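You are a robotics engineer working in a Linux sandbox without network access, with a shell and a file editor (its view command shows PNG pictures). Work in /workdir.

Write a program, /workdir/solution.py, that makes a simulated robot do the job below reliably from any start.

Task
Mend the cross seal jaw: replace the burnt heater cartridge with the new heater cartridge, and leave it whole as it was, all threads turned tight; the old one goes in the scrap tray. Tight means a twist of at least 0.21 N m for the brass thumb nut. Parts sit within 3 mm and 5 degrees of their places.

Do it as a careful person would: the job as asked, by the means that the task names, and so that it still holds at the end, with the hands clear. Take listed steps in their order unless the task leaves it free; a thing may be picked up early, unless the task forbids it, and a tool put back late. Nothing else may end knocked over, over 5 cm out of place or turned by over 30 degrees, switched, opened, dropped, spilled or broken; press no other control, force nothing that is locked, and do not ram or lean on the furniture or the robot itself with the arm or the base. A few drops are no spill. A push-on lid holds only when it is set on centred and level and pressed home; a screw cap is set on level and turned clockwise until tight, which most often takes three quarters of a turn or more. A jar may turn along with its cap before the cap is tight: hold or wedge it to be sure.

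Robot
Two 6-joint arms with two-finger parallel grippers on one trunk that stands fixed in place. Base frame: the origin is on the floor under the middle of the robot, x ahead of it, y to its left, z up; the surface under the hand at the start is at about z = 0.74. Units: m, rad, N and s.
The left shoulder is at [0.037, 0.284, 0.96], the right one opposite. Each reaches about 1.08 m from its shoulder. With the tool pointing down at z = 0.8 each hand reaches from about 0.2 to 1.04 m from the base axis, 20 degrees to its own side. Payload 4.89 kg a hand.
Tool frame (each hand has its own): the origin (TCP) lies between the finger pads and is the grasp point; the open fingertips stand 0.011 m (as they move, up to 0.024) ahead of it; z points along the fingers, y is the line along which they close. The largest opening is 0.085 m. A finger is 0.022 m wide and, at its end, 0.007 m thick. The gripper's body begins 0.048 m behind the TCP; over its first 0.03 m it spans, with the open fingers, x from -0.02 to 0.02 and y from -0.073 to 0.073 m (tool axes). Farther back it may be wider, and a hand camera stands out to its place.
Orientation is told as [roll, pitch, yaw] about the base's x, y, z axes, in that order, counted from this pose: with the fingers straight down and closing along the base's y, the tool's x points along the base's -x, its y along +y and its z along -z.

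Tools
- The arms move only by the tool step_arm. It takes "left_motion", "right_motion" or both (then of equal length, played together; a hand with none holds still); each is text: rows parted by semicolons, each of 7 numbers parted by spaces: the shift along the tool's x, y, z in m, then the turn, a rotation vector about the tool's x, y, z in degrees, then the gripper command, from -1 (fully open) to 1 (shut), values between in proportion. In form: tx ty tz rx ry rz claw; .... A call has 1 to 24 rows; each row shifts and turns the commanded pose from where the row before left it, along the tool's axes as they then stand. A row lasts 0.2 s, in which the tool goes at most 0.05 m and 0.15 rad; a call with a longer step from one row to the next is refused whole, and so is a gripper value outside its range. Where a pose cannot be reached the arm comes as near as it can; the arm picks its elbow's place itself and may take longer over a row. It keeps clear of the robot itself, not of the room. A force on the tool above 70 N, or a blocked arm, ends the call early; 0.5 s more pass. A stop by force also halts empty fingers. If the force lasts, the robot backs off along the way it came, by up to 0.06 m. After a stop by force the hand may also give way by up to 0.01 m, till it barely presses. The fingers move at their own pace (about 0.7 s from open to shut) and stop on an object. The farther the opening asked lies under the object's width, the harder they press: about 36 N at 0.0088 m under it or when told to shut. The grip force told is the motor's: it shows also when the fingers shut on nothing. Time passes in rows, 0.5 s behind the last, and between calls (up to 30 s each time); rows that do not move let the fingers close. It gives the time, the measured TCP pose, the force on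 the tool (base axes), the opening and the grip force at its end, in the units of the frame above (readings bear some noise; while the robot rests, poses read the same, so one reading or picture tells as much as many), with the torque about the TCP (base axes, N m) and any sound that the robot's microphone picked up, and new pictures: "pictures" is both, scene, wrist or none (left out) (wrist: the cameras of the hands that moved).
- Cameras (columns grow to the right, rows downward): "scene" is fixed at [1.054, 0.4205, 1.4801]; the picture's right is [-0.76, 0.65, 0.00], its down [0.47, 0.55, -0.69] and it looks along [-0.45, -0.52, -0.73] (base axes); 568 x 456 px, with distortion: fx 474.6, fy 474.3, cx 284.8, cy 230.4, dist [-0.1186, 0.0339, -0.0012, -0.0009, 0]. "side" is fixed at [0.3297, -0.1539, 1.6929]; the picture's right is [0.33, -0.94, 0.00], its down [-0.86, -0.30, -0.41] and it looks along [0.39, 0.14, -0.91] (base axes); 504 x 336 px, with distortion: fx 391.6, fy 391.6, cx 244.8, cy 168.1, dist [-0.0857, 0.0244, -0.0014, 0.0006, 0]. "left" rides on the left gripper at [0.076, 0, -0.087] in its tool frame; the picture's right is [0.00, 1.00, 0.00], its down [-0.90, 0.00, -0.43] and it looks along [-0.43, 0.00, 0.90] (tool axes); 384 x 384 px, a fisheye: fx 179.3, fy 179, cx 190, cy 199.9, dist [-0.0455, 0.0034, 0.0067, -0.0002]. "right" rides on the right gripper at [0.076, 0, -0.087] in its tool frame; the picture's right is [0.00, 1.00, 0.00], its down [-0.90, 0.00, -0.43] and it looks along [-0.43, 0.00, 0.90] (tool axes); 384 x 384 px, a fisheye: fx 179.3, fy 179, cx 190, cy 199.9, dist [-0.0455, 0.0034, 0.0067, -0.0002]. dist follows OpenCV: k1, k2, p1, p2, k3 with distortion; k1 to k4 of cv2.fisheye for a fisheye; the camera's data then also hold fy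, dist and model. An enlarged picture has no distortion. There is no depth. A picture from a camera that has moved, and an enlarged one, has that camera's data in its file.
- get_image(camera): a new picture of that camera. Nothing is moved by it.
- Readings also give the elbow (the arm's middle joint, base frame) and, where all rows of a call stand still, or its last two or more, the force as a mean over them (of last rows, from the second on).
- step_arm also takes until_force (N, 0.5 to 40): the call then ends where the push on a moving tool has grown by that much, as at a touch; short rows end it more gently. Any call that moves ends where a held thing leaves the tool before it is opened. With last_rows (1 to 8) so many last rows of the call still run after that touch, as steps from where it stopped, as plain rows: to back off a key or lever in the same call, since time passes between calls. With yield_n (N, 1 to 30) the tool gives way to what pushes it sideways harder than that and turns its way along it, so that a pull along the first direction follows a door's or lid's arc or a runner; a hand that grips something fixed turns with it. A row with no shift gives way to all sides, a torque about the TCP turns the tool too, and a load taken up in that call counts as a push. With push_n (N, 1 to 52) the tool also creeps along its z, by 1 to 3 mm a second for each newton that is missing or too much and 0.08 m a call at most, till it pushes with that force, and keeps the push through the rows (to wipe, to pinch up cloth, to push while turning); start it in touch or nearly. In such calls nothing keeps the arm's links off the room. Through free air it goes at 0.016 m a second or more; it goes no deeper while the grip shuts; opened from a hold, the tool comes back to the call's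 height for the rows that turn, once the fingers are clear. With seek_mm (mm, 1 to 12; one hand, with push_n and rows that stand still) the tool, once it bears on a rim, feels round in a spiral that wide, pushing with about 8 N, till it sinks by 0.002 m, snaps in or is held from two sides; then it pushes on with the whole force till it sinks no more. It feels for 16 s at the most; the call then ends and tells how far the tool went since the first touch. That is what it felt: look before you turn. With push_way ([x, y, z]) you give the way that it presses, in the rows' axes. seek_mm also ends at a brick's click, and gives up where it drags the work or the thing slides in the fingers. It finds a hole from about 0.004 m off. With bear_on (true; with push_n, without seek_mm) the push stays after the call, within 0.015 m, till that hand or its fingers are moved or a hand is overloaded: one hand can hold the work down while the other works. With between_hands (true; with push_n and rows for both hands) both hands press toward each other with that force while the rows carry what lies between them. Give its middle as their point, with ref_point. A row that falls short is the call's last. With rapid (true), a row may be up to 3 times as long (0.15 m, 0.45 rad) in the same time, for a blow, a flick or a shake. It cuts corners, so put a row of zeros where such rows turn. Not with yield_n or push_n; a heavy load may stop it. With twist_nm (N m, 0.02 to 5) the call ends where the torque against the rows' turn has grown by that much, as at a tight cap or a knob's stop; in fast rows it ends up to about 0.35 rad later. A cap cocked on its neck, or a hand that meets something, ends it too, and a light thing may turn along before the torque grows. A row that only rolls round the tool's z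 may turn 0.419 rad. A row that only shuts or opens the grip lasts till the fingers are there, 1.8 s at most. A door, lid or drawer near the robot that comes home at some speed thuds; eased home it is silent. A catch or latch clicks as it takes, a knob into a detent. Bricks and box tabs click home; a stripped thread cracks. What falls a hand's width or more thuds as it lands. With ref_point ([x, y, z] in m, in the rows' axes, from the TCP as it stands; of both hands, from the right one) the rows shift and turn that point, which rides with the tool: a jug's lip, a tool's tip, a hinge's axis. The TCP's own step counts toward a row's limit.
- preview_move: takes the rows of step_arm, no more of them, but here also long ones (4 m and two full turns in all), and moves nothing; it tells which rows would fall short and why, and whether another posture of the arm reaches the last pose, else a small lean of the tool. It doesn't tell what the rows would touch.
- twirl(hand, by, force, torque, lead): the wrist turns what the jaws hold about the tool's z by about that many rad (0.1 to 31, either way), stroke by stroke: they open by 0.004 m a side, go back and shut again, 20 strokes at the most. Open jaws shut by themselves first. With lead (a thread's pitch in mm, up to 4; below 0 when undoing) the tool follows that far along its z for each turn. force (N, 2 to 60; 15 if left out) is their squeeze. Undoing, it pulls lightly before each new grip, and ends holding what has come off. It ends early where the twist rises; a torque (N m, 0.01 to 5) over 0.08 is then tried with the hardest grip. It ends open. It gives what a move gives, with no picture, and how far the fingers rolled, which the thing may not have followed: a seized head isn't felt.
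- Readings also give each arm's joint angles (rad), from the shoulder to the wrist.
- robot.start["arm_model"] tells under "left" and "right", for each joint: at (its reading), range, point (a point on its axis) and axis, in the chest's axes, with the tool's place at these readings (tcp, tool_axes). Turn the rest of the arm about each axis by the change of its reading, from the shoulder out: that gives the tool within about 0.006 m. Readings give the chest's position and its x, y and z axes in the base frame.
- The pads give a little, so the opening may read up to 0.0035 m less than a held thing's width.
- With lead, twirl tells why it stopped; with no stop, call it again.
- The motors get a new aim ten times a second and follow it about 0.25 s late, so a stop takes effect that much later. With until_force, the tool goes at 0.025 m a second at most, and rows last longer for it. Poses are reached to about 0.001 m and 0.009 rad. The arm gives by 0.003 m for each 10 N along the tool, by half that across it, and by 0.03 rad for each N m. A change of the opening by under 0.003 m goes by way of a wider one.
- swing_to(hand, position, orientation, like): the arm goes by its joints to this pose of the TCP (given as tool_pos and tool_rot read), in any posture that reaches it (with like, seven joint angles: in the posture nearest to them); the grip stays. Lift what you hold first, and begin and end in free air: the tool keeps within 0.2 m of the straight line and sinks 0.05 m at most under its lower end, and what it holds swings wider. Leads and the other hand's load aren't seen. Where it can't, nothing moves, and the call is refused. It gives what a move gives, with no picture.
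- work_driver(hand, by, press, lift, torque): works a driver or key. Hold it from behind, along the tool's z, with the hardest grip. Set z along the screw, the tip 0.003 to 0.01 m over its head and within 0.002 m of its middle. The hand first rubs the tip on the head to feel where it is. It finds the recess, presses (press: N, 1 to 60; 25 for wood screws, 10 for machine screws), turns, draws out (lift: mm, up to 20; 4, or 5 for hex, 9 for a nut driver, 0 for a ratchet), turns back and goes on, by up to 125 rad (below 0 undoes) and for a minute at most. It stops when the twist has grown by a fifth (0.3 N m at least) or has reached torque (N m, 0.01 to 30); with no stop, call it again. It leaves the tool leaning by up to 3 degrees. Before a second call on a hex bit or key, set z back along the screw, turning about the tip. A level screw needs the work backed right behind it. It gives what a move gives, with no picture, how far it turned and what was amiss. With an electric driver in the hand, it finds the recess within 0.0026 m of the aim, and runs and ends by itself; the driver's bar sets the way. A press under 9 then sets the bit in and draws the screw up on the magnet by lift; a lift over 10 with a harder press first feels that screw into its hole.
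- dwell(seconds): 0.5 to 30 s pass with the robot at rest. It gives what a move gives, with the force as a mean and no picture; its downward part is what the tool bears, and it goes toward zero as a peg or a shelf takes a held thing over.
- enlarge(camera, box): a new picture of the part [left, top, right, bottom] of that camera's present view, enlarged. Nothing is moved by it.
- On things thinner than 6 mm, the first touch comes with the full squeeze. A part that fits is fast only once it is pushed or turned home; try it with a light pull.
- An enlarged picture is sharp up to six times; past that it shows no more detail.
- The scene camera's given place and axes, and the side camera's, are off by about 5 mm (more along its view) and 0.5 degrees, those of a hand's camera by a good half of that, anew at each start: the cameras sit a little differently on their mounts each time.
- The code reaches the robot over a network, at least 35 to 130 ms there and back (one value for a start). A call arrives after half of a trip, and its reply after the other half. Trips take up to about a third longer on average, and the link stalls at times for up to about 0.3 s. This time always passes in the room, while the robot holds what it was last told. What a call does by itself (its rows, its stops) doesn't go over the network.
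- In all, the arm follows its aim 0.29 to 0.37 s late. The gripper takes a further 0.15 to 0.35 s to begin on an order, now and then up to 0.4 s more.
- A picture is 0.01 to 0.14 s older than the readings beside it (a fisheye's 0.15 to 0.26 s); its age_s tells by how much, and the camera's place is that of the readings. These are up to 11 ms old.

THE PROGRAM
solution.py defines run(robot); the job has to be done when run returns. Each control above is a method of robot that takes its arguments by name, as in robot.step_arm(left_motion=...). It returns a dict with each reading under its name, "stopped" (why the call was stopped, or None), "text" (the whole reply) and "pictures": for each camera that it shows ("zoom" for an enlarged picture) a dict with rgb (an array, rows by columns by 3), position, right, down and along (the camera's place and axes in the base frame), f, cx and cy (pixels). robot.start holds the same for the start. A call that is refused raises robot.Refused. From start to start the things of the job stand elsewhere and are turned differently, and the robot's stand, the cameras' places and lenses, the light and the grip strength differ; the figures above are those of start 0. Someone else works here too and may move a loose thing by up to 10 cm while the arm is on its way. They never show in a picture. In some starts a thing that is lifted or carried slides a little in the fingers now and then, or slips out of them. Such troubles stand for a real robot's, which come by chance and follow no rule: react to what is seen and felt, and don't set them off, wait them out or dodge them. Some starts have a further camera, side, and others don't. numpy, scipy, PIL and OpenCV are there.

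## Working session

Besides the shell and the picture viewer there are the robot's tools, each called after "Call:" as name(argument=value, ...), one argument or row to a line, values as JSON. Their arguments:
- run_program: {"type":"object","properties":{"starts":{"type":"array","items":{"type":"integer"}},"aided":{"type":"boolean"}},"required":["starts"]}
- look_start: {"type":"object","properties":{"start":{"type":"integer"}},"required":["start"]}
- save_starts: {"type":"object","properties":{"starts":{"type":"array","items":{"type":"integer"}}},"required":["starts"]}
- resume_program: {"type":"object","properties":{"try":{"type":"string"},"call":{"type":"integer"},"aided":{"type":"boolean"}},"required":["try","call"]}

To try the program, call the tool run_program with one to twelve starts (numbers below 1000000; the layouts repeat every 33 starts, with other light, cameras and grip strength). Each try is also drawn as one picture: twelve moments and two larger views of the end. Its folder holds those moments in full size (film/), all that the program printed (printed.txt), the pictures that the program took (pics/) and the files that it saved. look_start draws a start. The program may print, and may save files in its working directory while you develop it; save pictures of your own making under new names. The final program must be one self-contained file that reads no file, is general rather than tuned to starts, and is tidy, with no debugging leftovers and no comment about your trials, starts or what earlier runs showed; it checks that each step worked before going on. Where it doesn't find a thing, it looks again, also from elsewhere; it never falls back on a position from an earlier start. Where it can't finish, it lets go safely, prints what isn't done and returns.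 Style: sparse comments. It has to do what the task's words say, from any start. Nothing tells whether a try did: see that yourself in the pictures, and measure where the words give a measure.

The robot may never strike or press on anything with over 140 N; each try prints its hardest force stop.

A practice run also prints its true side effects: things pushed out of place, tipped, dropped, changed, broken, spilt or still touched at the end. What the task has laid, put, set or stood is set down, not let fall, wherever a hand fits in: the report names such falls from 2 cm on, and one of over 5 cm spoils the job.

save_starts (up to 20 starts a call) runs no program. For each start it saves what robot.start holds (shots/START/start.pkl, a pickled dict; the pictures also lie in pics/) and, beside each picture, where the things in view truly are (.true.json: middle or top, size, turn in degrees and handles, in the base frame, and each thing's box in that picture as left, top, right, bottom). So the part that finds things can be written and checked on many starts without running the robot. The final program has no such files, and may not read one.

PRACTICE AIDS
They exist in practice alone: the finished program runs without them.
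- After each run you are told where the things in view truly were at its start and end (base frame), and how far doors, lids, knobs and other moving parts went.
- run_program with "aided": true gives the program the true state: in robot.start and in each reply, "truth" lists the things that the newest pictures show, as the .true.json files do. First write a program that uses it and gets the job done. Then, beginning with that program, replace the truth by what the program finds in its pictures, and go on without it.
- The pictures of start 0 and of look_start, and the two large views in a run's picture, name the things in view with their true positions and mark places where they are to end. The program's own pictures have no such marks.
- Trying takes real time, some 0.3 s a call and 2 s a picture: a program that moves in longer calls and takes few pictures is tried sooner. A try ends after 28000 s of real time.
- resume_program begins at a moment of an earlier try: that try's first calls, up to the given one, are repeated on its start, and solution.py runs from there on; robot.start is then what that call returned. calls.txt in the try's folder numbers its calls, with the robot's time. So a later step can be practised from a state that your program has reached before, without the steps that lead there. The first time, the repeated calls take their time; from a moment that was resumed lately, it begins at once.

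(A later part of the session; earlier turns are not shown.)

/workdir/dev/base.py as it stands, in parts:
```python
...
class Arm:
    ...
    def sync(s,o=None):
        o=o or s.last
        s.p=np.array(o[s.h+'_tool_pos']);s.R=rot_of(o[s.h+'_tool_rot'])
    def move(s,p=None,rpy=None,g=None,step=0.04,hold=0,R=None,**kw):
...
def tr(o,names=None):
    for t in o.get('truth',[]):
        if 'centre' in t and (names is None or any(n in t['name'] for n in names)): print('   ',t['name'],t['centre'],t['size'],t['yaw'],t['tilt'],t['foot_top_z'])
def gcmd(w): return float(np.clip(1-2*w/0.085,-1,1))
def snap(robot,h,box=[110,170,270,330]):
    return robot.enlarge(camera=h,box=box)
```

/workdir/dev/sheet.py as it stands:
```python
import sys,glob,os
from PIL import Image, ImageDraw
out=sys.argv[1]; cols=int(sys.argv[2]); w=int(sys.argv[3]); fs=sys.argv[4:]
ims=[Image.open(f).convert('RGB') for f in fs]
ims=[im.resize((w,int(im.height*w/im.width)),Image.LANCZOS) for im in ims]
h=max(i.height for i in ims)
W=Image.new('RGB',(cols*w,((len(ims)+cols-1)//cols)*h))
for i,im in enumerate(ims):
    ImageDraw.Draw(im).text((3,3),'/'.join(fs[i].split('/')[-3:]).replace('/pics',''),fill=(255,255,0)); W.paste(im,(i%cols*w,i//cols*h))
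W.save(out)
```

```bash
cd /workdir; cat runs/006*/printed.txt runs/007*/printed.txt
```

```text
go [0.658 0.058 0.9  ] [-3.   3.7  0.2] [ 0.8  4.4 -4. ] 2.0
    [ 1.5 -1.4  0.1] [-5.9 -4.8  6. ] cmd [ 3.  -3.7 -0.2] [0.351, 0.585, 0.0, 1.443, 2.033, 1.567, 0.637] 2.9
    [ 0.2 -1.5  0.3] [ 6.2 -3.4 -4. ] cmd [ 1.5 -2.3 -0.3] [0.356, 0.585, 0.0, 1.44, 2.028, 1.578, 0.632] 3.9
    [ 0.6 -0.8 -1. ] [-0.5  1.9 -4. ] cmd [ 1.3 -0.8 -0.6] [0.351, 0.588, 0.0, 1.44, 2.025, 1.569, 0.628] 4.8
    [0.1 1.1 0.8] [-0.6  1.9  6. ] cmd [0.7 0.  0.4] [0.349, 0.581, 0.0, 1.443, 2.023, 1.569, 0.635] 5.8
go [0.592 0.04  0.87 ] [0.4 0.1 0.1] [0. 0. 1.] 8.9
    [0.4 0.2 0.1] [0. 0. 3.] cmd [-0.4 -0.1 -0.1] [0.414, 0.525, 0.0, 1.628, 2.154, 1.571, -0.883] 9.8
    [-0.3 -0.6  1.2] [ 0.  0. -6.] cmd [-0.8 -0.3 -0.2] [0.415, 0.524, 0.0, 1.628, 2.15, 1.571, -0.89] 10.8
    [ 0.3  0.  -0.6] [0. 0. 3.] cmd [-0.5  0.3 -1.4] [0.414, 0.525, 0.0, 1.63, 2.155, 1.571, -0.883] 11.7
    [-0.6  0.5  0.3] [0. 0. 3.] cmd [-0.8  0.3 -0.8] [0.414, 0.522, 0.0, 1.634, 2.155, 1.571, -0.883] 12.7
go [0.85 0.1  0.87] [ 2.1 -0.2 -0.8] [ 4. -0. -2.] 15.4
    [-1.1  0.4  0.6] [-4.  4. -2.] cmd [-2.1  0.2  0.8] [0.225, 0.998, 0.0, 0.773, 1.766, 1.567, 0.223] 16.4
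    [ 0.2  0.2 -0.2] [-2. -7.  5.] cmd [-1.  -0.2  0.2] [0.227, 0.995, 0.0, 0.782, 1.784, 1.571, 0.232] 17.3
    [0.1 0.3 0.7] [ 4.  2. -3.] cmd [-1.2 -0.4  0.4] [0.227, 1.002, 0.0, 0.766, 1.765, 1.574, 0.223] 18.2
    [-0.5 -0.4 -0.4] [ 4.  2. -3.] cmd [-1.3 -0.7 -0.3] [0.229, 1.0, 0.0, 0.77, 1.768, 1.574, 0.225] 19.2
go [0.85 0.1  0.83] [ 0.  -0.6  1.6] [ 4.  2. -3.] 20.1
    [ 0.3  0.2 -0.2] [-2. -5.  5.] cmd [ 0.   0.6 -1.6] [0.227, 1.028, 0.0, 0.822, 1.855, 1.569, 0.232] 21.1
    [ 0.   0.6 -0.8] [-3.  3. -2.] cmd [-0.3  0.4 -1.4] [0.225, 1.031, 0.0, 0.813, 1.843, 1.567, 0.223] 22.1
    [0.2 0.1 0.5] [-3.  3. -2.] cmd [-0.3 -0.2 -0.6] [0.225, 1.031, 0.0, 0.812, 1.84, 1.567, 0.223] 23.1
    [ 0.   0.  -0.5] [ 3. -2. -2.] cmd [-0.5 -0.3 -1.1] [0.229, 1.031, 0.0, 0.817, 1.848, 1.574, 0.227] 24.1
go [0.85 0.1  0.83] [-0.1 -0.1  0.5] [ 3.  -0.2  1. ] 27.0
    [-0.1  0.   0.2] [ 3.  -0.2 -1. ] cmd [ 0.1  0.1 -0.5] [0.229, 1.03, 0.0, 0.817, 1.847, 1.574, 1.726] 27.9
    [-0.1  0.2  0.3] [-9.1 -1.4 -1. ] cmd [ 0.2  0.1 -0.7] [0.223, 1.026, 0.0, 0.826, 1.855, 1.562, 1.723] 28.9
    [ 0.4 -0.8  0.2] [ 3.  -0.2 -1. ] cmd [ 0.3 -0.1 -1. ] [0.229, 1.033, 0.0, 0.81, 1.843, 1.574, 1.728] 29.8
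    [ 0.4 -0.8  0.3] [ 3.  -0.2 -1. ] cmd [-0.1  0.7 -1.2] [0.229, 1.033, 0.0, 0.81, 1.843, 1.574, 1.726] 30.8
go [0.6  0.25 0.8 ] [ 1.3  3.  -0.1] [-1.  -5.3 -5. ] 33.1
    [-0.5 -0.8 -0.2] [ 0.6 -2.8  4. ] cmd [-1.3 -3.   0.1] [0.068, 0.473, 0.0, 1.958, 2.431, 1.571, 1.072] 34.1
    [-1.1 -0.1  0.8] [-1.1 11.4  4. ] cmd [-0.8 -2.2  0.3] [0.066, 0.471, 0.0, 1.951, 2.412, 1.569, 1.068] 35.0
    [-0.2 -0.8 -0.2] [ 0.6 -2.8 -5. ] cmd [ 0.3 -2.1 -0.5] [0.068, 0.473, 0.0, 1.957, 2.431, 1.571, 1.061] 35.9
    [ 0.5 -0.1  0.8] [ 0.6 -2.8  4. ] cmd [ 0.5 -1.3 -0.3] [0.066, 0.471, 0.0, 1.955, 2.428, 1.571, 1.07] 36.9
39.471981048583984
[ 0.9 -1.3 -0.3] [ 1.3 -0.8  0.8]
[ 1.3 -1.3 -0.3] [ 1.3 -0.8  0.8]
[ 1.7 -1.3 -0.3] [ 1.9 -1.2  0.7]
[ 2.1 -1.3 -0.3] [ 2.6 -0.9  0.7]
[ 2.5 -1.3 -0.3] [ 2.6 -0.6 -0.2]
[ 2.9 -1.3 -0.3] [ 2.6 -0.6 -0.2]
[ 2.5 -1.3 -0.3] [ 2.9 -0.6  0.6]
[ 2.1 -1.3 -0.3] [ 2.8 -0.6  0.4]
[ 1.7 -1.3 -0.3] [ 2.  -1.4 -0.7]
[ 1.3 -1.3 -0.3] [ 2.  -1.3 -0.7]
[ 0.9 -1.3 -0.3] [ 1.3 -0.9  0.2]
[ 0.5 -1.3 -0.3] [ 0.7 -1.7 -0.9]
[ 0.5 -0.9 -0.3] [ 0.9 -1.6  0.3]
[ 0.5 -0.5 -0.3] [ 1.6 -0.8  0.5]
[ 0.5 -0.1 -0.3] [0.9 0.  0.5]
[ 0.5  0.3 -0.3] [ 0.8 -0.1  0.4]
[ 0.5  0.7 -0.3] [ 0.8 -0.1  0.4]
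[ 0.5  1.1 -0.3] [1.1 1.4 0.2]
[ 0.5  0.7 -0.3] [1.  1.3 0.2]
[ 0.5  0.3 -0.3] [1.1 1.3 0.2]
[ 0.5 -0.1 -0.3] [0.  0.5 0.5]
[ 0.5 -0.5 -0.3] [0.  0.5 0.5]
[ 0.5 -0.9 -0.3] [ 0.8 -0.1  0.6]
[ 0.5 -1.3 -0.3] [0.8 0.  0.6]
[ 0.5 -1.3  0.1] [0.8 0.  0.6]
[ 0.5 -1.3  0.5] [0.8 0.  0.6]
[ 0.5 -1.3  0.9] [ 0.2 -1.   0.5]
[ 0.5 -1.3  1.3] [ 1.1 -1.6  0.6]
[ 0.5 -1.3  1.7] [ 1.1 -1.7  1.6]
[ 0.5 -1.3  2.1] [ 1.  -1.6  2.5]
[ 0.5 -1.3  1.7] [ 1.  -0.1  2.5]
[ 0.5 -1.3  1.3] [ 1.4 -1.1  1.4]
[ 0.5 -1.3  0.9] [ 1.5 -1.1  1.5]
[ 0.5 -1.3  0.5] [ 1.5 -1.1  1.5]
[ 0.5 -1.3  0.1] [ 1.7 -0.9  0.5]
[ 0.5 -1.3 -0.3] [ 1.7 -0.9  0.4]
76.6001660823822 71.1
go [0.658 0.058 0.9  ] [-2.7  2.   1.6] [-3.4  1.1  1. ] 2.3
    [ 1.1  0.  -0.4] [ 6.2 -3.4  1. ] cmd [ 2.7 -2.  -1.6] [0.354, 0.586, 0.0, 1.44, 2.026, 1.58, 0.635] 3.2
    [ 0.9 -0.3 -0.5] [-3.4  1.1  1. ] cmd [ 1.6 -2.  -1.2] [0.351, 0.585, 0.0, 1.442, 2.028, 1.567, 0.632] 4.1
    [-0.3 -1.1 -0.4] [-3.4  1.1  1. ] cmd [ 0.7 -1.7 -0.7] [0.351, 0.583, 0.0, 1.443, 2.03, 1.567, 0.634] 5.0
    [ 0.1  0.4 -0.7] [ 4.   4.2 -8. ] cmd [ 1.  -0.6 -0.3] [0.353, 0.586, 0.0, 1.438, 2.019, 1.573, 0.625] 5.9
go [0.592 0.04  0.87 ] [ 1.   0.  -0.6] [ 1.9  0.5 -4. ] 9.0
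    [-0.4  0.6  0.6] [1.9 0.5 5. ] cmd [-1.   0.   0.6] [0.414, 0.522, 0.0, 1.63, 2.15, 1.573, -0.881] 9.9
    [-0.4  0.7  0.6] [-6.7 -1.9  5. ] cmd [-0.6 -0.6  0. ] [0.412, 0.52, 0.0, 1.637, 2.161, 1.566, -0.883] 10.8
    [ 0.2 -0.7 -0.5] [ 1.9  0.5 -4. ] cmd [-0.2 -1.3 -0.6] [0.415, 0.527, 0.0, 1.627, 2.152, 1.573, -0.888] 11.7
    [-0.1 -0.3 -0.6] [ 1.9  0.5 -4. ] cmd [-0.4 -0.6 -0.1] [0.415, 0.525, 0.0, 1.628, 2.152, 1.573, -0.888] 12.6
go [0.85 0.1  0.87] [ 0.9  0.2 -5. ] [ 0.  3. -2.] 15.3
    [-0.1  0.   1.3] [ 3. -5.  6.] cmd [-0.9 -0.2  5. ] [0.229, 0.995, 0.0, 0.777, 1.777, 1.574, 0.234] 16.3
    [0.  0.  1.2] [ 0.  2. -3.] cmd [-0.8 -0.2  3.7] [0.227, 1.0, 0.0, 0.766, 1.765, 1.569, 0.223] 17.2
    [-0.2  0.1  0.3] [ 0.  2. -3.] cmd [-0.8 -0.2  2.5] [0.227, 1.0, 0.0, 0.768, 1.766, 1.569, 0.223] 18.1
    [-0.2  0.1  0.3] [ 0.  2. -3.] cmd [-0.6 -0.3  2.2] [0.227, 1.0, 0.0, 0.768, 1.766, 1.569, 0.223] 19.0
go [0.85 0.1  0.83] [ 0.4  0.7 -0.3] [ 0.  2. -3.] 20.1
    [ 0.1 -0.6 -0.3] [ 2. -5.  5.] cmd [-0.4 -0.7  0.3] [0.229, 1.03, 0.0, 0.82, 1.854, 1.574, 0.234] 21.0
    [ 0.1 -0.5 -0.6] [-2.  5. -5.] cmd [-0.5 -0.1  0.6] [0.227, 1.033, 0.0, 0.81, 1.84, 1.567, 0.222] 21.9
    [-0.6  0.5  0.7] [ 2. -3.  5.] cmd [-0.6  0.4  1.2] [0.227, 1.026, 0.0, 0.824, 1.852, 1.573, 0.232] 22.8
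    [ 0.4  0.8 -0.8] [-2.  5. -5.] cmd [-0.  -0.1  0.5] [0.225, 1.033, 0.0, 0.81, 1.84, 1.567, 0.22] 23.7
go [0.85 0.1  0.83] [-0.1 -0.6  0.5] [-5.   0.3  3. ] 26.6
    [ 0.9  0.  -0.8] [4.3 3.7 1. ] cmd [ 0.1  0.6 -0.5] [0.227, 1.037, 0.0, 0.803, 1.836, 1.573, 1.728] 27.5
    [-0.9  0.5  0.2] [-0.7 -9.  -7. ] cmd [-0.8  0.6  0.3] [0.227, 1.023, 0.0, 0.833, 1.864, 1.573, 1.719] 28.4
    [ 0.1  0.8 -0.9] [1.3 4.9 3. ] cmd [0.1 0.1 0.1] [0.227, 1.035, 0.0, 0.806, 1.836, 1.573, 1.73] 29.3
    [-0.1 -0.8  0.5] [-4.8  2.3  3. ] cmd [ 0.  -0.7  1. ] [0.227, 1.03, 0.0, 0.815, 1.845, 1.566, 1.73] 30.2
go [0.6  0.25 0.8 ] [-1.1 -0.3 -1.6] [-4.4 -3.1 -5. ] 32.6
    [-0.1 -0.2  0.7] [7.1 3.7 4. ] cmd [1.1 0.3 1.6] [0.068, 0.473, 0.0, 1.951, 2.419, 1.576, 1.072] 33.5
    [ 0.9  0.7 -0.3] [-2.8 -0.6  4. ] cmd [1.2 0.5 0.9] [0.063, 0.475, 0.0, 1.955, 2.428, 1.567, 1.068] 34.5
    [0.  0.3 0.9] [-2.8 -0.6 -5. ] cmd [ 0.3 -0.2  1.2] [0.065, 0.471, 0.0, 1.957, 2.426, 1.569, 1.059] 35.4
    [ 0.4 -0.7 -0.3] [-2.8 -0.6  4. ] cmd [ 0.3 -0.5  0.3] [0.066, 0.475, 0.0, 1.955, 2.428, 1.569, 1.07] 36.3
38.78661608695984
[ 0.7 -0.5  0.3] [ 0.2 -0.5 -1.4]
[ 1.1 -0.5  0.3] [ 1.1 -0.3 -0.3]
[ 1.5 -0.5  0.3] [ 1.  -0.4 -0.4]
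[ 1.9 -0.5  0.3] [ 1.  -0.4 -0.4]
[ 2.3 -0.5  0.3] [ 2.7  0.5 -0.5]
[ 2.7 -0.5  0.3] [ 2.7  0.4 -0.4]
[ 2.3 -0.5  0.3] [ 1.9 -0.4 -0.3]
[ 1.9 -0.5  0.3] [ 1.4  0.7 -0.5]
[ 1.5 -0.5  0.3] [ 0.1  1.  -0.4]
[ 1.1 -0.5  0.3] [ 0.   1.  -0.4]
[ 0.7 -0.5  0.3] [-0.3 -0.1  0.4]
[ 0.3 -0.5  0.3] [0.3 1.2 0.8]
[ 0.3 -0.1  0.3] [0.5 0.4 0.6]
[0.3 0.3 0.3] [0.5 0.4 0.7]
[0.3 0.7 0.3] [ 0.4  1.  -0.1]
[0.3 1.1 0.3] [ 0.   1.9 -0.1]
[0.3 1.5 0.3] [ 0.   1.9 -0.1]
[0.3 1.9 0.3] [ 0.   1.9 -0.1]
[0.3 1.5 0.3] [-0.1  1.8 -1.1]
[0.3 1.1 0.3] [-0.2  1.8 -1.1]
[0.3 0.7 0.3] [-0.2  1.8 -1.1]
[0.3 0.3 0.3] [ 0.2  0.9 -0.3]
[ 0.3 -0.1  0.3] [-0.3 -0.3  0. ]
[ 0.3 -0.5  0.3] [-0.3 -0.3  0.1]
[ 0.3 -0.5  0.7] [ 0.7 -0.2  0. ]
[ 0.3 -0.5  1.1] [ 0.8 -0.2  0. ]
[ 0.3 -0.5  1.5] [ 0.8 -0.2  0. ]
[ 0.3 -0.5  1.9] [0.7 0.1 1. ]
[ 0.3 -0.5  2.3] [-0.2 -0.3  2. ]
[ 0.3 -0.5  2.7] [ 0.7 -0.1  1.8]
[ 0.3 -0.5  2.3] [ 0.7 -0.1  1.8]
[ 0.3 -0.5  1.9] [ 0.7 -0.1  1.8]
[ 0.3 -0.5  1.5] [ 0.1 -1.3  1. ]
[ 0.3 -0.5  1.1] [ 0.9 -1.1  0. ]
[ 0.3 -0.5  0.7] [1. 0. 0.]
[ 0.3 -0.5  0.3] [ 0.8 -0.1 -0.9]
75.07014679908752 68.9cat: 'runs/007*/printed.txt': No such file or directory
```

```bash
cd /workdir; cat >> dev/base.py <<'E'
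class A2(Arm):
    def rows(s,rows,**kw):
        o=s.r.step_arm(**{s.h+'_motion':';'.join(' '.join('%.6f'%v for v in r) for r in rows)},**kw)
        s.last=o
        if o['stopped']: s.sync()
        else:
            for r in rows:
                s.p=s.p+s.R@np.array(r[:3]); s.R=s.R@Rot.from_rotvec(np.radians(r[3:6])).as_matrix()
        s.g=rows[-1][6]
        return o
    def log(s,tag):
        o=s.last;h=s.h
        print(tag,o[h+'_tool_pos'],o[h+'_tool_rot'],'F',o.get(h+'_mean force',o[h+'_ft_force']),'T',o[h+'_torque'],'w',o[h+'_width'],o[h+'_grip_force'],o['stopped'] or '','t',o['t'],[l for l in o['text'].split('\n') if 'sound' in l or 'hear' in l] or '')
    def roll(s,ang,pre=[],post=[],step=0.41,**kw):
        n=int(np.ceil(abs(ang)/step)); g=pre[-1][6] if pre else s.g
        return s.rows(pre+[[0,0,0,0,0,-np.degrees(ang/n),g]]*n+post,**kw)
    def q7(s): return s.last[s.h+'_joint angles'][6]
    def mv(s,*a,**k):
        import builtins
        pr=builtins.print; builtins.print=lambda *a,**k:None
        try: return s.move(*a,**k)
        finally: builtins.print=pr
    def servo(s,p,rpy=None,g=None,tol=0.0007,**k):
        p=np.array(p,float); o=s.mv(p,rpy,g,**k)
        for i in range(3):
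            e=np.array(o[s.h+'_tool_pos'])-p
            if np.linalg.norm(e[:2])<tol and abs(e[2])<0.0012: break
            o=s.mv(s.p-0.7*e)
        return o
def G(g): return [0,0,0,0,0,0,g]
E
cat dev/base.py > solution.py; cat >> solution.py <<'E'
def unscrew(robot,a,xy):
    x,y=xy
    a.mv([x,y,0.88],[0,0,-1.3],g=gcmd(0.05))
    a.servo([x,y,0.830]); a.log('at')
    a.roll(-2.9-a.q7()); a.log('wound')
    for k in range(9):
        a.roll(5.8,pre=[G(1)],post=[G(1)]*2); a.log('turned')
        a.mv(a.p+[0,0,0.0032],hold=2); a.log(' pulled')
        if a.last['left_mean force'][2]>-2.5 and k>3: break
        a.roll(-5.8,pre=[G(gcmd(0.042)),[0,0,0.002,0,0,0,gcmd(0.042)]])
    tr(robot.get_image(camera='scene'),['nut'])
    a.mv(a.p+[0,0,0.025],step=0.008,hold=2,until_force=8); a.log('up')
    snap(robot,'left')
def put(robot,a,xy,z,w,yaw=0):
    a.mv([a.p[0],a.p[1],0.88])
    a.mv([*xy,0.88],[0,0,yaw]); a.mv([*xy,z+0.006]); a.log('over')
    a.mv([*xy,z-0.004],until_force=3,step=0.002); a.log('down')
    a.rows([G(gcmd(w))]); snap(robot,'left')
    a.mv([*xy,0.88])
def run(robot):
    a=A2(robot,'left')
    unscrew(robot,a,(0.592,0.040))
    a.mv([a.p[0],a.p[1],0.88]); a.roll(-2.7)
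    put(robot,a,(0.60,0.16),0.764,0.05)
E
```

```text
(no output)
```

Call:
run_program(
  starts=[0],
  aided=true,
)

```text
start 0: the program ran to its end; ended at 82 s after 33 calls; force stops 0; side effects: none; picture: runs/007_start0/film.png
truly, at the start (base frame, m): spare jaw block middle [0.658, 0.058, 0.78], turned -164.0 degrees; new heater cartridge middle [0.725, 0.19, 0.746], turned -22.0 degrees; ribbed crimp bar middle [0.658, 0.058, 0.784], turned -164.0 degrees; ceramic bush middle [0.723, 0.077, 0.798], turned -164.0 degrees; ceramic bush middle [0.592, 0.04, 0.798], turned -164.0 degrees; brass thumb nut middle [0.723, 0.077, 0.814], turned -164.0 degrees; brass thumb nut middle [0.592, 0.04, 0.814], turned -164.0 degrees; scrap tray top [0.795, -0.2, 0.744], turned -90.0 degrees; scrap tray middle [0.795, -0.2, 0.756], turned -90.0 degrees
truly, at the end (base frame, m): spare jaw block middle [0.649, 0.059, 0.78], turned -165.0 degrees; new heater cartridge middle [0.725, 0.19, 0.746], turned -22.0 degrees; ribbed crimp bar middle [0.649, 0.059, 0.784], turned -165.0 degrees; ceramic bush middle [0.714, 0.077, 0.798], turned -165.0 degrees; ceramic bush middle [0.582, 0.042, 0.798], turned -160.0 degrees; brass thumb nut middle [0.714, 0.077, 0.814], turned -165.0 degrees; brass thumb nut middle [0.583, 0.042, 0.821], turned 36.0 degrees; scrap tray top [0.795, -0.2, 0.744], turned -90.0 degrees; scrap tray middle [0.795, -0.2, 0.756], turned -90.0 degrees
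at [0.5924, 0.0395, 0.8302] [0.002, 0.0, -1.302] F [0.0, 0.1, -0.3] T [-0.01, 0.02, 0.03] w 0.0504 0.1  t 4.9 
wound [0.5927, 0.0413, 0.8289] [0.0, -0.002, 2.969] F [-0.3, -0.2, 0.0] T [-0.01, -0.01, -0.02] w 0.0504 0.1  t 6.6 
turned [0.5924, 0.0395, 0.8306] [0.003, 0.002, 2.486] F [0.46, -3.7, 4.36] T [0.02, 0.04, -0.02] w 0.0298 36.5  t 11.5 
 pulled [0.5924, 0.0395, 0.8306] [0.002, 0.002, 2.487] F [1.85, -4.85, -2.37] T [-0.04, 0.03, 0.01] w 0.0298 36.1  t 12.9 
turned [0.5918, 0.0399, 0.831] [-0.002, -0.002, 2.482] F [1.31, -2.25, 4.35] T [0.05, 0.01, -0.03] w 0.0298 35.8  t 22.8 
 pulled [0.5918, 0.0399, 0.831] [0.0, -0.003, 2.484] F [-0.92, -3.56, -4.06] T [0.01, -0.13, -0.01] w 0.0298 35.5  t 24.1 
turned [0.5912, 0.0406, 0.833] [0.002, -0.004, 2.491] F [-5.02, -0.29, 3.65] T [0.0, -0.07, 0.0] w 0.03 36.2  t 34.0 
 pulled [0.5912, 0.0406, 0.833] [0.002, -0.004, 2.491] F [-0.85, -2.53, -1.22] T [0.01, -0.07, -0.01] w 0.03 35.5  t 35.4 
turned [0.5917, 0.04, 0.834] [0.0, 0.0, 2.491] F [-2.93, -2.12, 5.36] T [0.07, 0.06, -0.03] w 0.0294 35.8  t 45.1 
 pulled [0.5917, 0.04, 0.834] [0.0, 0.0, 2.491] F [-1.57, -1.97, 0.7] T [0.05, 0.02, -0.04] w 0.0294 35.7  t 46.4 
turned [0.592, 0.0399, 0.8346] [0.004, -0.003, 2.485] F [-2.83, -2.36, 2.89] T [0.05, 0.04, -0.04] w 0.0298 35.6  t 55.7 
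 pulled [0.592, 0.0399, 0.8346] [0.004, -0.003, 2.485] F [-1.08, -3.02, -4.17] T [0.01, -0.03, -0.05] w 0.0298 35.7  t 57.0 
turned [0.5913, 0.0402, 0.8373] [0.0, 0.0, 2.482] F [-4.91, 2.6, 7.3] T [0.14, 0.1, -0.01] w 0.0297 35.8  t 66.7 
 pulled [0.5913, 0.0403, 0.8373] [0.0, 0.0, 2.482] F [-4.19, -0.43, 1.12] T [0.07, 0.07, -0.02] w 0.0297 35.8  t 68.1 
    brass thumb nut [0.723, 0.077, 0.814] [0.03, 0.03, 0.017] -164.0 0 [0.806, 0.823]
    brass thumb nut [0.592, 0.04, 0.821] [0.03, 0.03, 0.017] 30.0 0 [0.813, 0.83]
up [0.5913, 0.0404, 0.8373] [0.002, 0.0, 2.482] F [-2.5, -2.2, -1.5] T [0.02, 0.05, -0.03] w 0.0297 36.1 stopped in row 2 (left hand): the force on the tool changed by as much as was asked; the commanded pose now lies on the row's line, as far along as the tool got t 69.3 
over [0.5986, 0.1569, 0.768] [-0.005, 0.0, 0.0] F [-0.6, 0.3, -1.0] T [0.01, 0.02, 0.01] w 0.0 26.5  t 76.7 
down [0.599, 0.1596, 0.7639] [-0.005, -0.002, 0.0] F [0.0, 0.6, 0.9] T [-0.02, 0.01, -0.02] w 0.0 27.6 stopped in row 6 (left hand): the force on the tool changed by as much as was asked; the commanded pose now lies on the row's line, as far along as the tool got t 78.5
```

```bash
cd /workdir; head -9 runs/007*/printed.txt
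```

```text
at [0.5924, 0.0395, 0.8302] [0.002, 0.0, -1.302] F [0.0, 0.1, -0.3] T [-0.01, 0.02, 0.03] w 0.0504 0.1  t 4.9 
wound [0.5927, 0.0413, 0.8289] [0.0, -0.002, 2.969] F [-0.3, -0.2, 0.0] T [-0.01, -0.01, -0.02] w 0.0504 0.1  t 6.6 
turned [0.5924, 0.0395, 0.8306] [0.003, 0.002, 2.486] F [0.46, -3.7, 4.36] T [0.02, 0.04, -0.02] w 0.0298 36.5  t 11.5 
 pulled [0.5924, 0.0395, 0.8306] [0.002, 0.002, 2.487] F [1.85, -4.85, -2.37] T [-0.04, 0.03, 0.01] w 0.0298 36.1  t 12.9 
turned [0.5918, 0.0399, 0.831] [-0.002, -0.002, 2.482] F [1.31, -2.25, 4.35] T [0.05, 0.01, -0.03] w 0.0298 35.8  t 22.8 
 pulled [0.5918, 0.0399, 0.831] [0.0, -0.003, 2.484] F [-0.92, -3.56, -4.06] T [0.01, -0.13, -0.01] w 0.0298 35.5  t 24.1 
turned [0.5912, 0.0406, 0.833] [0.002, -0.004, 2.491] F [-5.02, -0.29, 3.65] T [0.0, -0.07, 0.0] w 0.03 36.2  t 34.0 
 pulled [0.5912, 0.0406, 0.833] [0.002, -0.004, 2.491] F [-0.85, -2.53, -1.22] T [0.01, -0.07, -0.01] w 0.03 35.5  t 35.4 
turned [0.5917, 0.04, 0.834] [0.0, 0.0, 2.491] F [-2.93, -2.12, 5.36] T [0.07, 0.06, -0.03] w 0.0294 35.8  t 45.1 
```

```bash
cd /workdir; cat runs/007*/calls.txt | tr '\n' ';'; cat dev/base.py > solution.py; cat >> solution.py <<'E'
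def put(robot,a,xy,z,w,yaw=0):
    a.mv([a.p[0],a.p[1],0.88])
    a.mv([*xy,0.88],[0,0,yaw]); a.mv([*xy,z+0.006]); a.log('over')
    a.mv([*xy,z-0.004],until_force=3,step=0.002); a.log('down')
    a.rows([G(gcmd(w))]); snap(robot,'left')
    a.mv([*xy,0.88])
def run(robot):
    a=A2(robot,'left'); a.g=1
    a.roll(-5.8,pre=[G(gcmd(0.042))]); a.log('back')
    a.rows([G(1),G(1),G(1)]); a.log('shut')
    a.mv(a.p+[0,0,0.002],hold=2); a.log(' pulled')
    for k in range(6):
        a.roll(0.95,post=[G(1)]*2); a.log('turned')
    tr(robot.get_image(camera='scene'),['nut'])
    for k in range(6):
        a.mv(a.p+[0,0,0.0015],hold=2); a.log(' pulled')
        if a.last['left_mean force'][2]<-9: return
    tr(robot.get_image(camera='scene'),['nut'])
    a.mv(a.p+[0,0,0.025],step=0.008,hold=2,until_force=8); a.log('up')
    snap(robot,'left')
    if a.last['stopped']: return
    a.roll(-2.7)
    put(robot,a,(0.60,0.16),0.758,0.05)
E
```

```text
1 2.8 s step_arm;2 3.9 s step_arm;3 4.9 s step_arm;4 6.6 s step_arm;5 11.5 s step_arm;6 12.9 s step_arm;7 17.8 s step_arm;8 22.8 s step_arm;9 24.1 s step_arm;10 29.1 s step_arm;11 34.0 s step_arm;12 35.4 s step_arm;13 40.1 s step_arm;14 45.1 s step_arm;15 46.4 s step_arm;16 51.0 s step_arm;17 55.7 s step_arm;18 57.0 s step_arm;19 62.0 s step_arm;20 66.7 s step_arm;21 68.1 s step_arm;22 68.2 s get_image;23 69.3 s step_arm;24 69.3 s enlarge;25 71.0 s step_arm;26 73.1 s step_arm;27 74.1 s step_arm;28 75.4 s step_arm;29 76.7 s step_arm;30 78.5 s step_arm;31 80.2 s step_arm;32 80.3 s enlarge;33 81.6 s step_arm;
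```

Call:
resume_program(
  try="007_start0",
  call=20,
  aided=true,
)

```text
start 0: the program ran to its end; ended at 106 s after 27 calls; force stops 1, the hardest at 70 N; side effects: none; picture: runs/008_start0/film.png
truly, at the start (base frame, m): spare jaw block middle [0.658, 0.058, 0.78], turned -164.0 degrees; new heater cartridge middle [0.725, 0.19, 0.746], turned -22.0 degrees; ribbed crimp bar middle [0.658, 0.058, 0.784], turned -164.0 degrees; ceramic bush middle [0.723, 0.077, 0.798], turned -164.0 degrees; ceramic bush middle [0.592, 0.04, 0.798], turned -164.0 degrees; brass thumb nut middle [0.723, 0.077, 0.814], turned -164.0 degrees; brass thumb nut middle [0.592, 0.04, 0.814], turned -164.0 degrees; scrap tray top [0.795, -0.2, 0.744], turned -90.0 degrees; scrap tray middle [0.795, -0.2, 0.756], turned -90.0 degrees
truly, at the end (base frame, m): spare jaw block middle [0.658, 0.058, 0.78], turned -164.0 degrees; new heater cartridge middle [0.725, 0.19, 0.746], turned -22.0 degrees; ribbed crimp bar middle [0.658, 0.058, 0.784], turned -164.0 degrees; ceramic bush middle [0.723, 0.077, 0.798], turned -164.0 degrees; ceramic bush middle [0.592, 0.04, 0.798], turned -164.0 degrees; brass thumb nut middle [0.723, 0.077, 0.814], turned -164.0 degrees; brass thumb nut middle [0.6, 0.161, 0.748], turned -139.0 degrees; scrap tray top [0.795, -0.2, 0.744], turned -90.0 degrees; scrap tray middle [0.795, -0.2, 0.756], turned -90.0 degrees
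[-0.05, -0.04, 0.0] w 0.0296 35.9  t 74.3 
turned [0.5926, 0.0403, 0.836] [0.0, -0.002, -2.367] F [-1.46, -2.47, -2.4] T [0.03, -0.01, -0.02] w 0.0296 36.0  t 76.1 
turned [0.5921, 0.0403, 0.836] [0.0, -0.002, -1.412] F [-1.62, -2.67, -2.11] T [-0.01, -0.11, -0.03] w 0.0296 35.6  t 77.8 
turned [0.5918, 0.0401, 0.8362] [0.0, -0.002, -0.457] F [-1.77, -3.03, -2.47] T [-0.02, -0.02, -0.04] w 0.0296 35.6  t 79.5 
turned [0.5917, 0.04, 0.8362] [-0.002, -0.002, 0.482] F [-0.03, -1.22, -0.05] T [-0.03, 0.06, 0.02] w 0.0296 36.1  t 81.3 
turned [0.5918, 0.0398, 0.8368] [0.002, 0.002, 1.438] F [0.55, -4.89, -0.56] T [-0.09, -0.01, 0.04] w 0.029 35.5  t 83.0 
turned [0.5922, 0.04, 0.8368] [0.002, 0.004, 2.389] F [0.68, -4.26, -0.13] T [-0.07, 0.02, -0.01] w 0.029 35.5  t 84.8 
    brass thumb nut [0.723, 0.077, 0.814] [0.03, 0.03, 0.017] -164.0 0 [0.806, 0.823]
    brass thumb nut [0.592, 0.04, 0.823] [0.03, 0.03, 0.017] -4.0 0 [0.814, 0.831]
 pulled [0.5925, 0.0403, 0.8386] [0.002, 0.004, 2.389] F [0.33, -4.09, -1.63] T [-0.08, -0.03, 0.0] w 0.029 35.8  t 86.2 
 pulled [0.5924, 0.0402, 0.84] [0.002, 0.004, 2.389] F [1.58, -3.89, -2.2] T [-0.05, -0.05, 0.01] w 0.029 35.8  t 87.6 
 pulled [0.5924, 0.0403, 0.8414] [0.003, 0.005, 2.389] F [1.12, -4.33, -2.34] T [-0.08, -0.01, 0.01] w 0.029 35.3  t 88.9 
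 pulled [0.5917, 0.041, 0.8433] [0.0, 0.002, 2.388] F [0.29, 0.0, -0.88] T [0.0, 0.05, 0.01] w 0.029 36.2  t 90.3 
 pulled [0.5924, 0.0406, 0.845] [0.0, 0.002, 2.388] F [0.14, -0.19, -0.8] T [-0.01, -0.01, -0.01] w 0.029 35.1  t 91.6 
 pulled [0.5918, 0.0409, 0.8455] [0.0, 0.002, 2.388] F [0.13, 0.2, -0.82] T [0.04, 0.01, 0.03] w 0.029 35.6  t 93.0 
    brass thumb nut [0.723, 0.077, 0.814] [0.03, 0.03, 0.017] -164.0 0 [0.806, 0.823]
    brass thumb nut [0.591, 0.041, 0.831] [0.03, 0.03, 0.017] -4.0 0 [0.822, 0.84]
up [0.5921, 0.0405, 0.8705] [0.0, 0.002, 2.388] F [0.02, -0.13, -0.66] T [-0.03, 0.02, 0.02] w 0.029 36.0  t 95.2 
over [0.5991, 0.1611, 0.7639] [-0.002, -0.005, 0.009] F [-0.1, 0.0, 0.1] T [0.0, -0.01, 0.01] w 0.029 35.9 stopped in row 3 (left hand): the force on the tool passed its limit at 70 N (the readings are from after the stop); the commanded pose is now the measured one t 101.7 
down [0.5992, 0.161, 0.7639] [-0.002, -0.005, 0.009] F [0.3, 0.0, 0.3] T [0.03, 0.01, 0.02] w 0.029 35.4 stopped in row 3 (left hand): the force on the tool changed by as much as was asked; the commanded pose now lies on the row's line, as far along as the tool got t 102.9
```

```bash
cd /workdir; tail -3 runs/008*/calls.txt; cat >> dev/base.py <<'E'
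def unscrew(robot,a,xy):
    x,y=xy
    a.mv([x,y,0.88],g=gcmd(0.046))
    a.roll(-2.95-a.q7())
    a.mv([x,y,0.845]); a.servo([x,y,0.8335]); a.log('at')
    for k in range(7):
        a.roll(5.9,pre=[G(1),[0,0,-0.00118,0,0,0,1]]); a.log('turned')
        if k<6: a.roll(-5.9,pre=[G(gcmd(0.040))])
    a.mv(a.p+[0,0,0.02],step=0.005,hold=2,until_force=8); a.log('up')
def put(robot,a,xy,z,w,yaw=0):
    a.mv([a.p[0],a.p[1],0.88])
    a.mv([*xy,0.88],[0,0,yaw]); a.mv([*xy,z+0.012],step=0.03)
    a.mv([*xy,z-0.005],until_force=3,step=0.004); a.log('down')
    a.rows([G(gcmd(w))]); snap(robot,a.h)
    a.mv([*xy,0.88])
def pick(robot,a,xy,z,w,yaw,lift=0.04):
    a.mv([*xy,0.88],[0,0,yaw],g=gcmd(w)); a.mv([*xy,z+0.015],step=0.03); a.servo([*xy,z]); snap(robot,a.h)
    a.rows([G(1),G(1),G(1)]); a.log('shut')
    a.mv(a.p+[0,0,lift],step=0.005,hold=2,until_force=10); a.log('up'); snap(robot,a.h)
E
cat dev/base.py > solution.py; cat >> solution.py <<'E'
def run(robot):
    a=A2(robot,'left'); a.g=0
    A=(0.592,0.040);B=(0.723,0.077);C=(0.6575,0.0585); Y=np.radians(16)
    unscrew(robot,a,B)
    a.mv([a.p[0],a.p[1],0.88]); a.roll(-2.7)
    put(robot,a,(0.53,0.16),0.767,0.05)
    pick(robot,a,A,0.8175,0.04,Y); put(robot,a,(0.53,0.23),0.7675,0.04)
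    pick(robot,a,B,0.8175,0.04,Y); put(robot,a,(0.60,0.23),0.7675,0.04)
    a.mv([0.70,0.07,0.88],[0,0,Y],g=-1); robot.enlarge(camera='left',box=[100,90,290,280])
    pick(robot,a,C,0.803,0.05,Y,0.055); robot.enlarge(camera='left',box=[60,60,320,320]); put(robot,a,(0.62,0.32),0.767,0.05)
    a.mv([0.70,0.07,0.88],[0,0,Y],g=-1); robot.enlarge(camera='left',box=[100,90,290,280])
    a.mv([*C,0.85],[0,0,Y-np.pi/2]); robot.enlarge(camera='left',box=[90,120,290,320]); robot.enlarge(camera='left',box=[150,150,230,230])
    robot.enlarge(camera='scene',box=[260,225,380,370])
    tr(robot.get_image(camera='left'))
E
```

```text
45 104.2 s step_arm
46 104.3 s enlarge
47 105.7 s step_arm
```

Call:
resume_program(
  try="008_start0",
  call=47,
  aided=true,
)

```text
start 0: the program ran to its end; ended at 252 s after 83 calls; force stops 0; side effects: none; picture: runs/009_start0/film.png
truly, at the start (base frame, m): spare jaw block middle [0.658, 0.058, 0.78], turned -164.0 degrees; new heater cartridge middle [0.725, 0.19, 0.746], turned -22.0 degrees; ribbed crimp bar middle [0.658, 0.058, 0.784], turned -164.0 degrees; ceramic bush middle [0.723, 0.077, 0.798], turned -164.0 degrees; ceramic bush middle [0.592, 0.04, 0.798], turned -164.0 degrees; brass thumb nut middle [0.723, 0.077, 0.814], turned -164.0 degrees; brass thumb nut middle [0.592, 0.04, 0.814], turned -164.0 degrees; scrap tray top [0.795, -0.2, 0.744], turned -90.0 degrees; scrap tray middle [0.795, -0.2, 0.756], turned -90.0 degrees
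truly, at the end (base frame, m): spare jaw block middle [0.658, 0.058, 0.78], turned -164.0 degrees; new heater cartridge middle [0.725, 0.19, 0.746], turned -22.0 degrees; ribbed crimp bar middle [0.62, 0.32, 0.748], turned -180.0 degrees; ceramic bush middle [0.601, 0.229, 0.748], turned -180.0 degrees; ceramic bush middle [0.53, 0.23, 0.748], turned 180.0 degrees; brass thumb nut middle [0.53, 0.16, 0.748], turned -109.0 degrees; brass thumb nut middle [0.6, 0.161, 0.748], turned -139.0 degrees; burnt heater cartridge middle [0.658, 0.058, 0.778], turned -164.0 degrees; scrap tray top [0.795, -0.2, 0.744], turned -90.0 degrees; scrap tray middle [0.795, -0.2, 0.756], turned -90.0 degrees; jaw leaflet middle [1.02, -0.025, 0.873], turned -88.0 degrees
hanged by as much as was asked; the commanded pose now lies on the row's line, as far along as the tool got t 183.6 
shut [0.5917, 0.0403, 0.8177] [0.002, -0.002, 0.283] F [0.07, -0.3, 0.13] T [-0.01, 0.01, -0.01] w 0.0218 35.6  t 193.0 
up [0.5935, 0.0393, 0.8573] [0.002, -0.002, 0.283] F [-0.03, -0.05, 0.03] T [0.0, 0.01, 0.0] w 0.0218 35.6  t 195.9 
down [0.5291, 0.2301, 0.7677] [0.002, -0.002, 0.0] F [-0.1, -0.4, 1.0] T [0.04, -0.01, -0.03] w 0.0218 35.9 stopped in row 5 (left hand): the force on the tool changed by as much as was asked; the commanded pose now lies on the row's line, as far along as the tool got t 202.2 
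shut [0.7232, 0.0772, 0.8179] [-0.002, 0.003, 0.279] F [0.08, -0.13, 0.09] T [0.03, -0.02, 0.04] w 0.0218 36.6  t 212.3 
up [0.724, 0.077, 0.856] [-0.002, 0.003, 0.279] F [0.21, 0.01, -0.04] T [0.01, -0.05, 0.01] w 0.0218 35.6  t 215.3 
down [0.6013, 0.2288, 0.7677] [0.0, 0.005, 0.005] F [1.5, -0.2, 0.2] T [-0.01, 0.0, 0.0] w 0.0218 35.9 stopped in row 5 (left hand): the force on the tool changed by as much as was asked; the commanded pose now lies on the row's line, as far along as the tool got t 221.3 
shut [0.6578, 0.0585, 0.8032] [-0.002, -0.005, 0.277] F [-0.3, -0.1, 0.42] T [-0.02, 0.28, -0.05] w 0.0341 35.6  t 233.4 
up [0.6578, 0.0595, 0.8576] [-0.002, -0.002, 0.277] F [-0.31, 0.24, -4.94] T [0.01, 0.01, 0.05] w 0.0341 36.5  t 237.0 
down [0.6203, 0.3202, 0.7677] [-0.003, -0.002, 0.0] F [0.3, 0.3, -6.4] T [0.0, -0.02, -0.01] w 0.0341 35.5 stopped in row 5 (left hand): the force on the tool changed by as much as was asked; the commanded pose now lies on the row's line, as far along as the tool got t 243.6 
    spare jaw block [0.658, 0.058, 0.78] [0.22, 0.09, 0.08] -164.0 0 [0.74, 0.82]
    new heater cartridge [0.725, 0.19, 0.746] [0.1, 0.012, 0.012] -22.0 0 [0.74, 0.752]
    ribbed crimp bar [0.62, 0.32, 0.748] [0.16, 0.034, 0.017] -180.0 0 [0.74, 0.757]
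    ceramic bush [0.601, 0.229, 0.748] [0.022, 0.022, 0.016] -180.0 0 [0.74, 0.756]
    ceramic bush [0.53, 0.23, 0.748] [0.022, 0.022, 0.016] 180.0 0 [0.74, 0.756]
    brass thumb nut [0.53, 0.16, 0.748] [0.03, 0.03, 0.017] -109.0 0 [0.74, 0.757]
    brass thumb nut [0.6, 0.161, 0.748] [0.03, 0.03, 0.017] -139.0 0 [0.74, 0.757]
    burnt heater cartridge [0.658, 0.058, 0.778] [0.1, 0.012, 0.012] -164.0 0 [0.772, 0.784]
    scrap tray [0.795, -0.2, 0.756] [0.18, 0.12, 0.032] -90.0 0 [0.74, 0.772]
    jaw leaflet [1.02, -0.025, 0.873] [0.42, 0.193, 0.265] -88.0 0 [0.74, 1.005]
```

```bash
cd /workdir; cut -c1-170 runs/009*/printed.txt | head -11; ls runs/009*/pics/*.png | tr '\n' ' '; python3 dev/sheet.py view/a.png 4 490 $(ls runs/009_start0/pics/*zoom*.png | tail -16)
```

```text
at [0.7232, 0.0776, 0.8338] [0.003, 0.007, 3.044] F [0.0, 0.3, 0.1] T [-0.01, 0.02, -0.04] w 0.0463 0.0  t 112.3 
turned [0.7233, 0.0768, 0.8348] [-0.002, 0.005, 2.661] F [0.1, -3.9, 4.1] T [-0.03, 0.02, -0.01] w 0.0295 35.8  t 117.0 
turned [0.7238, 0.0766, 0.8345] [0.0, 0.005, 2.66] F [0.4, -3.4, -1.2] T [0.01, 0.08, -0.01] w 0.0302 35.4  t 126.3 
turned [0.7233, 0.0767, 0.8359] [-0.002, 0.002, 2.658] F [-1.4, -2.5, -0.1] T [0.03, -0.06, -0.04] w 0.0299 36.1  t 135.4 
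turned [0.7226, 0.0772, 0.8366] [0.0, 0.002, 2.658] F [0.9, -4.6, -0.8] T [0.06, 0.06, 0.0] w 0.0292 35.7  t 144.5 
turned [0.7226, 0.0774, 0.8396] [-0.002, 0.005, 2.658] F [0.1, -0.8, 0.6] T [-0.04, 0.03, -0.01] w 0.0294 35.7  t 154.0 
turned [0.7223, 0.0773, 0.8398] [-0.002, 0.0, 2.663] F [-6.1, -0.8, 0.6] T [0.03, -0.02, -0.02] w 0.0297 35.8  t 162.8 
turned [0.7235, 0.0771, 0.8406] [-0.002, 0.005, 2.661] F [-0.4, -1.3, -0.2] T [0.01, 0.02, 0.0] w 0.0289 36.1  t 172.1 
up [0.7237, 0.0779, 0.8605] [-0.002, 0.005, 2.661] F [-0.13, 0.31, -0.61] T [-0.01, 0.0, -0.02] w 0.0289 36.1  t 174.3 
down [0.529, 0.1604, 0.7666] [-0.002, 0.0, 0.002] F [0.2, -0.1, 0.2] T [0.03, -0.03, 0.01] w 0.0289 36.0 stopped in row 5 (left hand): the force on the tool changed by as
shut [0.5917, 0.0403, 0.8177] [0.002, -0.002, 0.283] F [0.07, -0.3, 0.13] T [-0.01, 0.01, -0.01] w 0.0218 35.6  t 193.0 
runs/009_start0/pics/101_zoom.png runs/009_start0/pics/107_zoom.png runs/009_start0/pics/111_zoom.png runs/009_start0/pics/118_zoom.png runs/009_start0/pics/124_zoom.png runs/009_start0/pics/128_zoom.png runs/009_start0/pics/134_zoom.png runs/009_start0/pics/137_zoom.png runs/009_start0/pics/143_zoom.png runs/009_start0/pics/146_zoom.png runs/009_start0/pics/147_zoom.png runs/009_start0/pics/154_zoom.png runs/009_start0/pics/157_zoom.png runs/009_start0/pics/159_zoom.png runs/009_start0/pics/160_zoom.png runs/009_start0/pics/161_zoom.png runs/009_start0/pics/162_left.png 
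```

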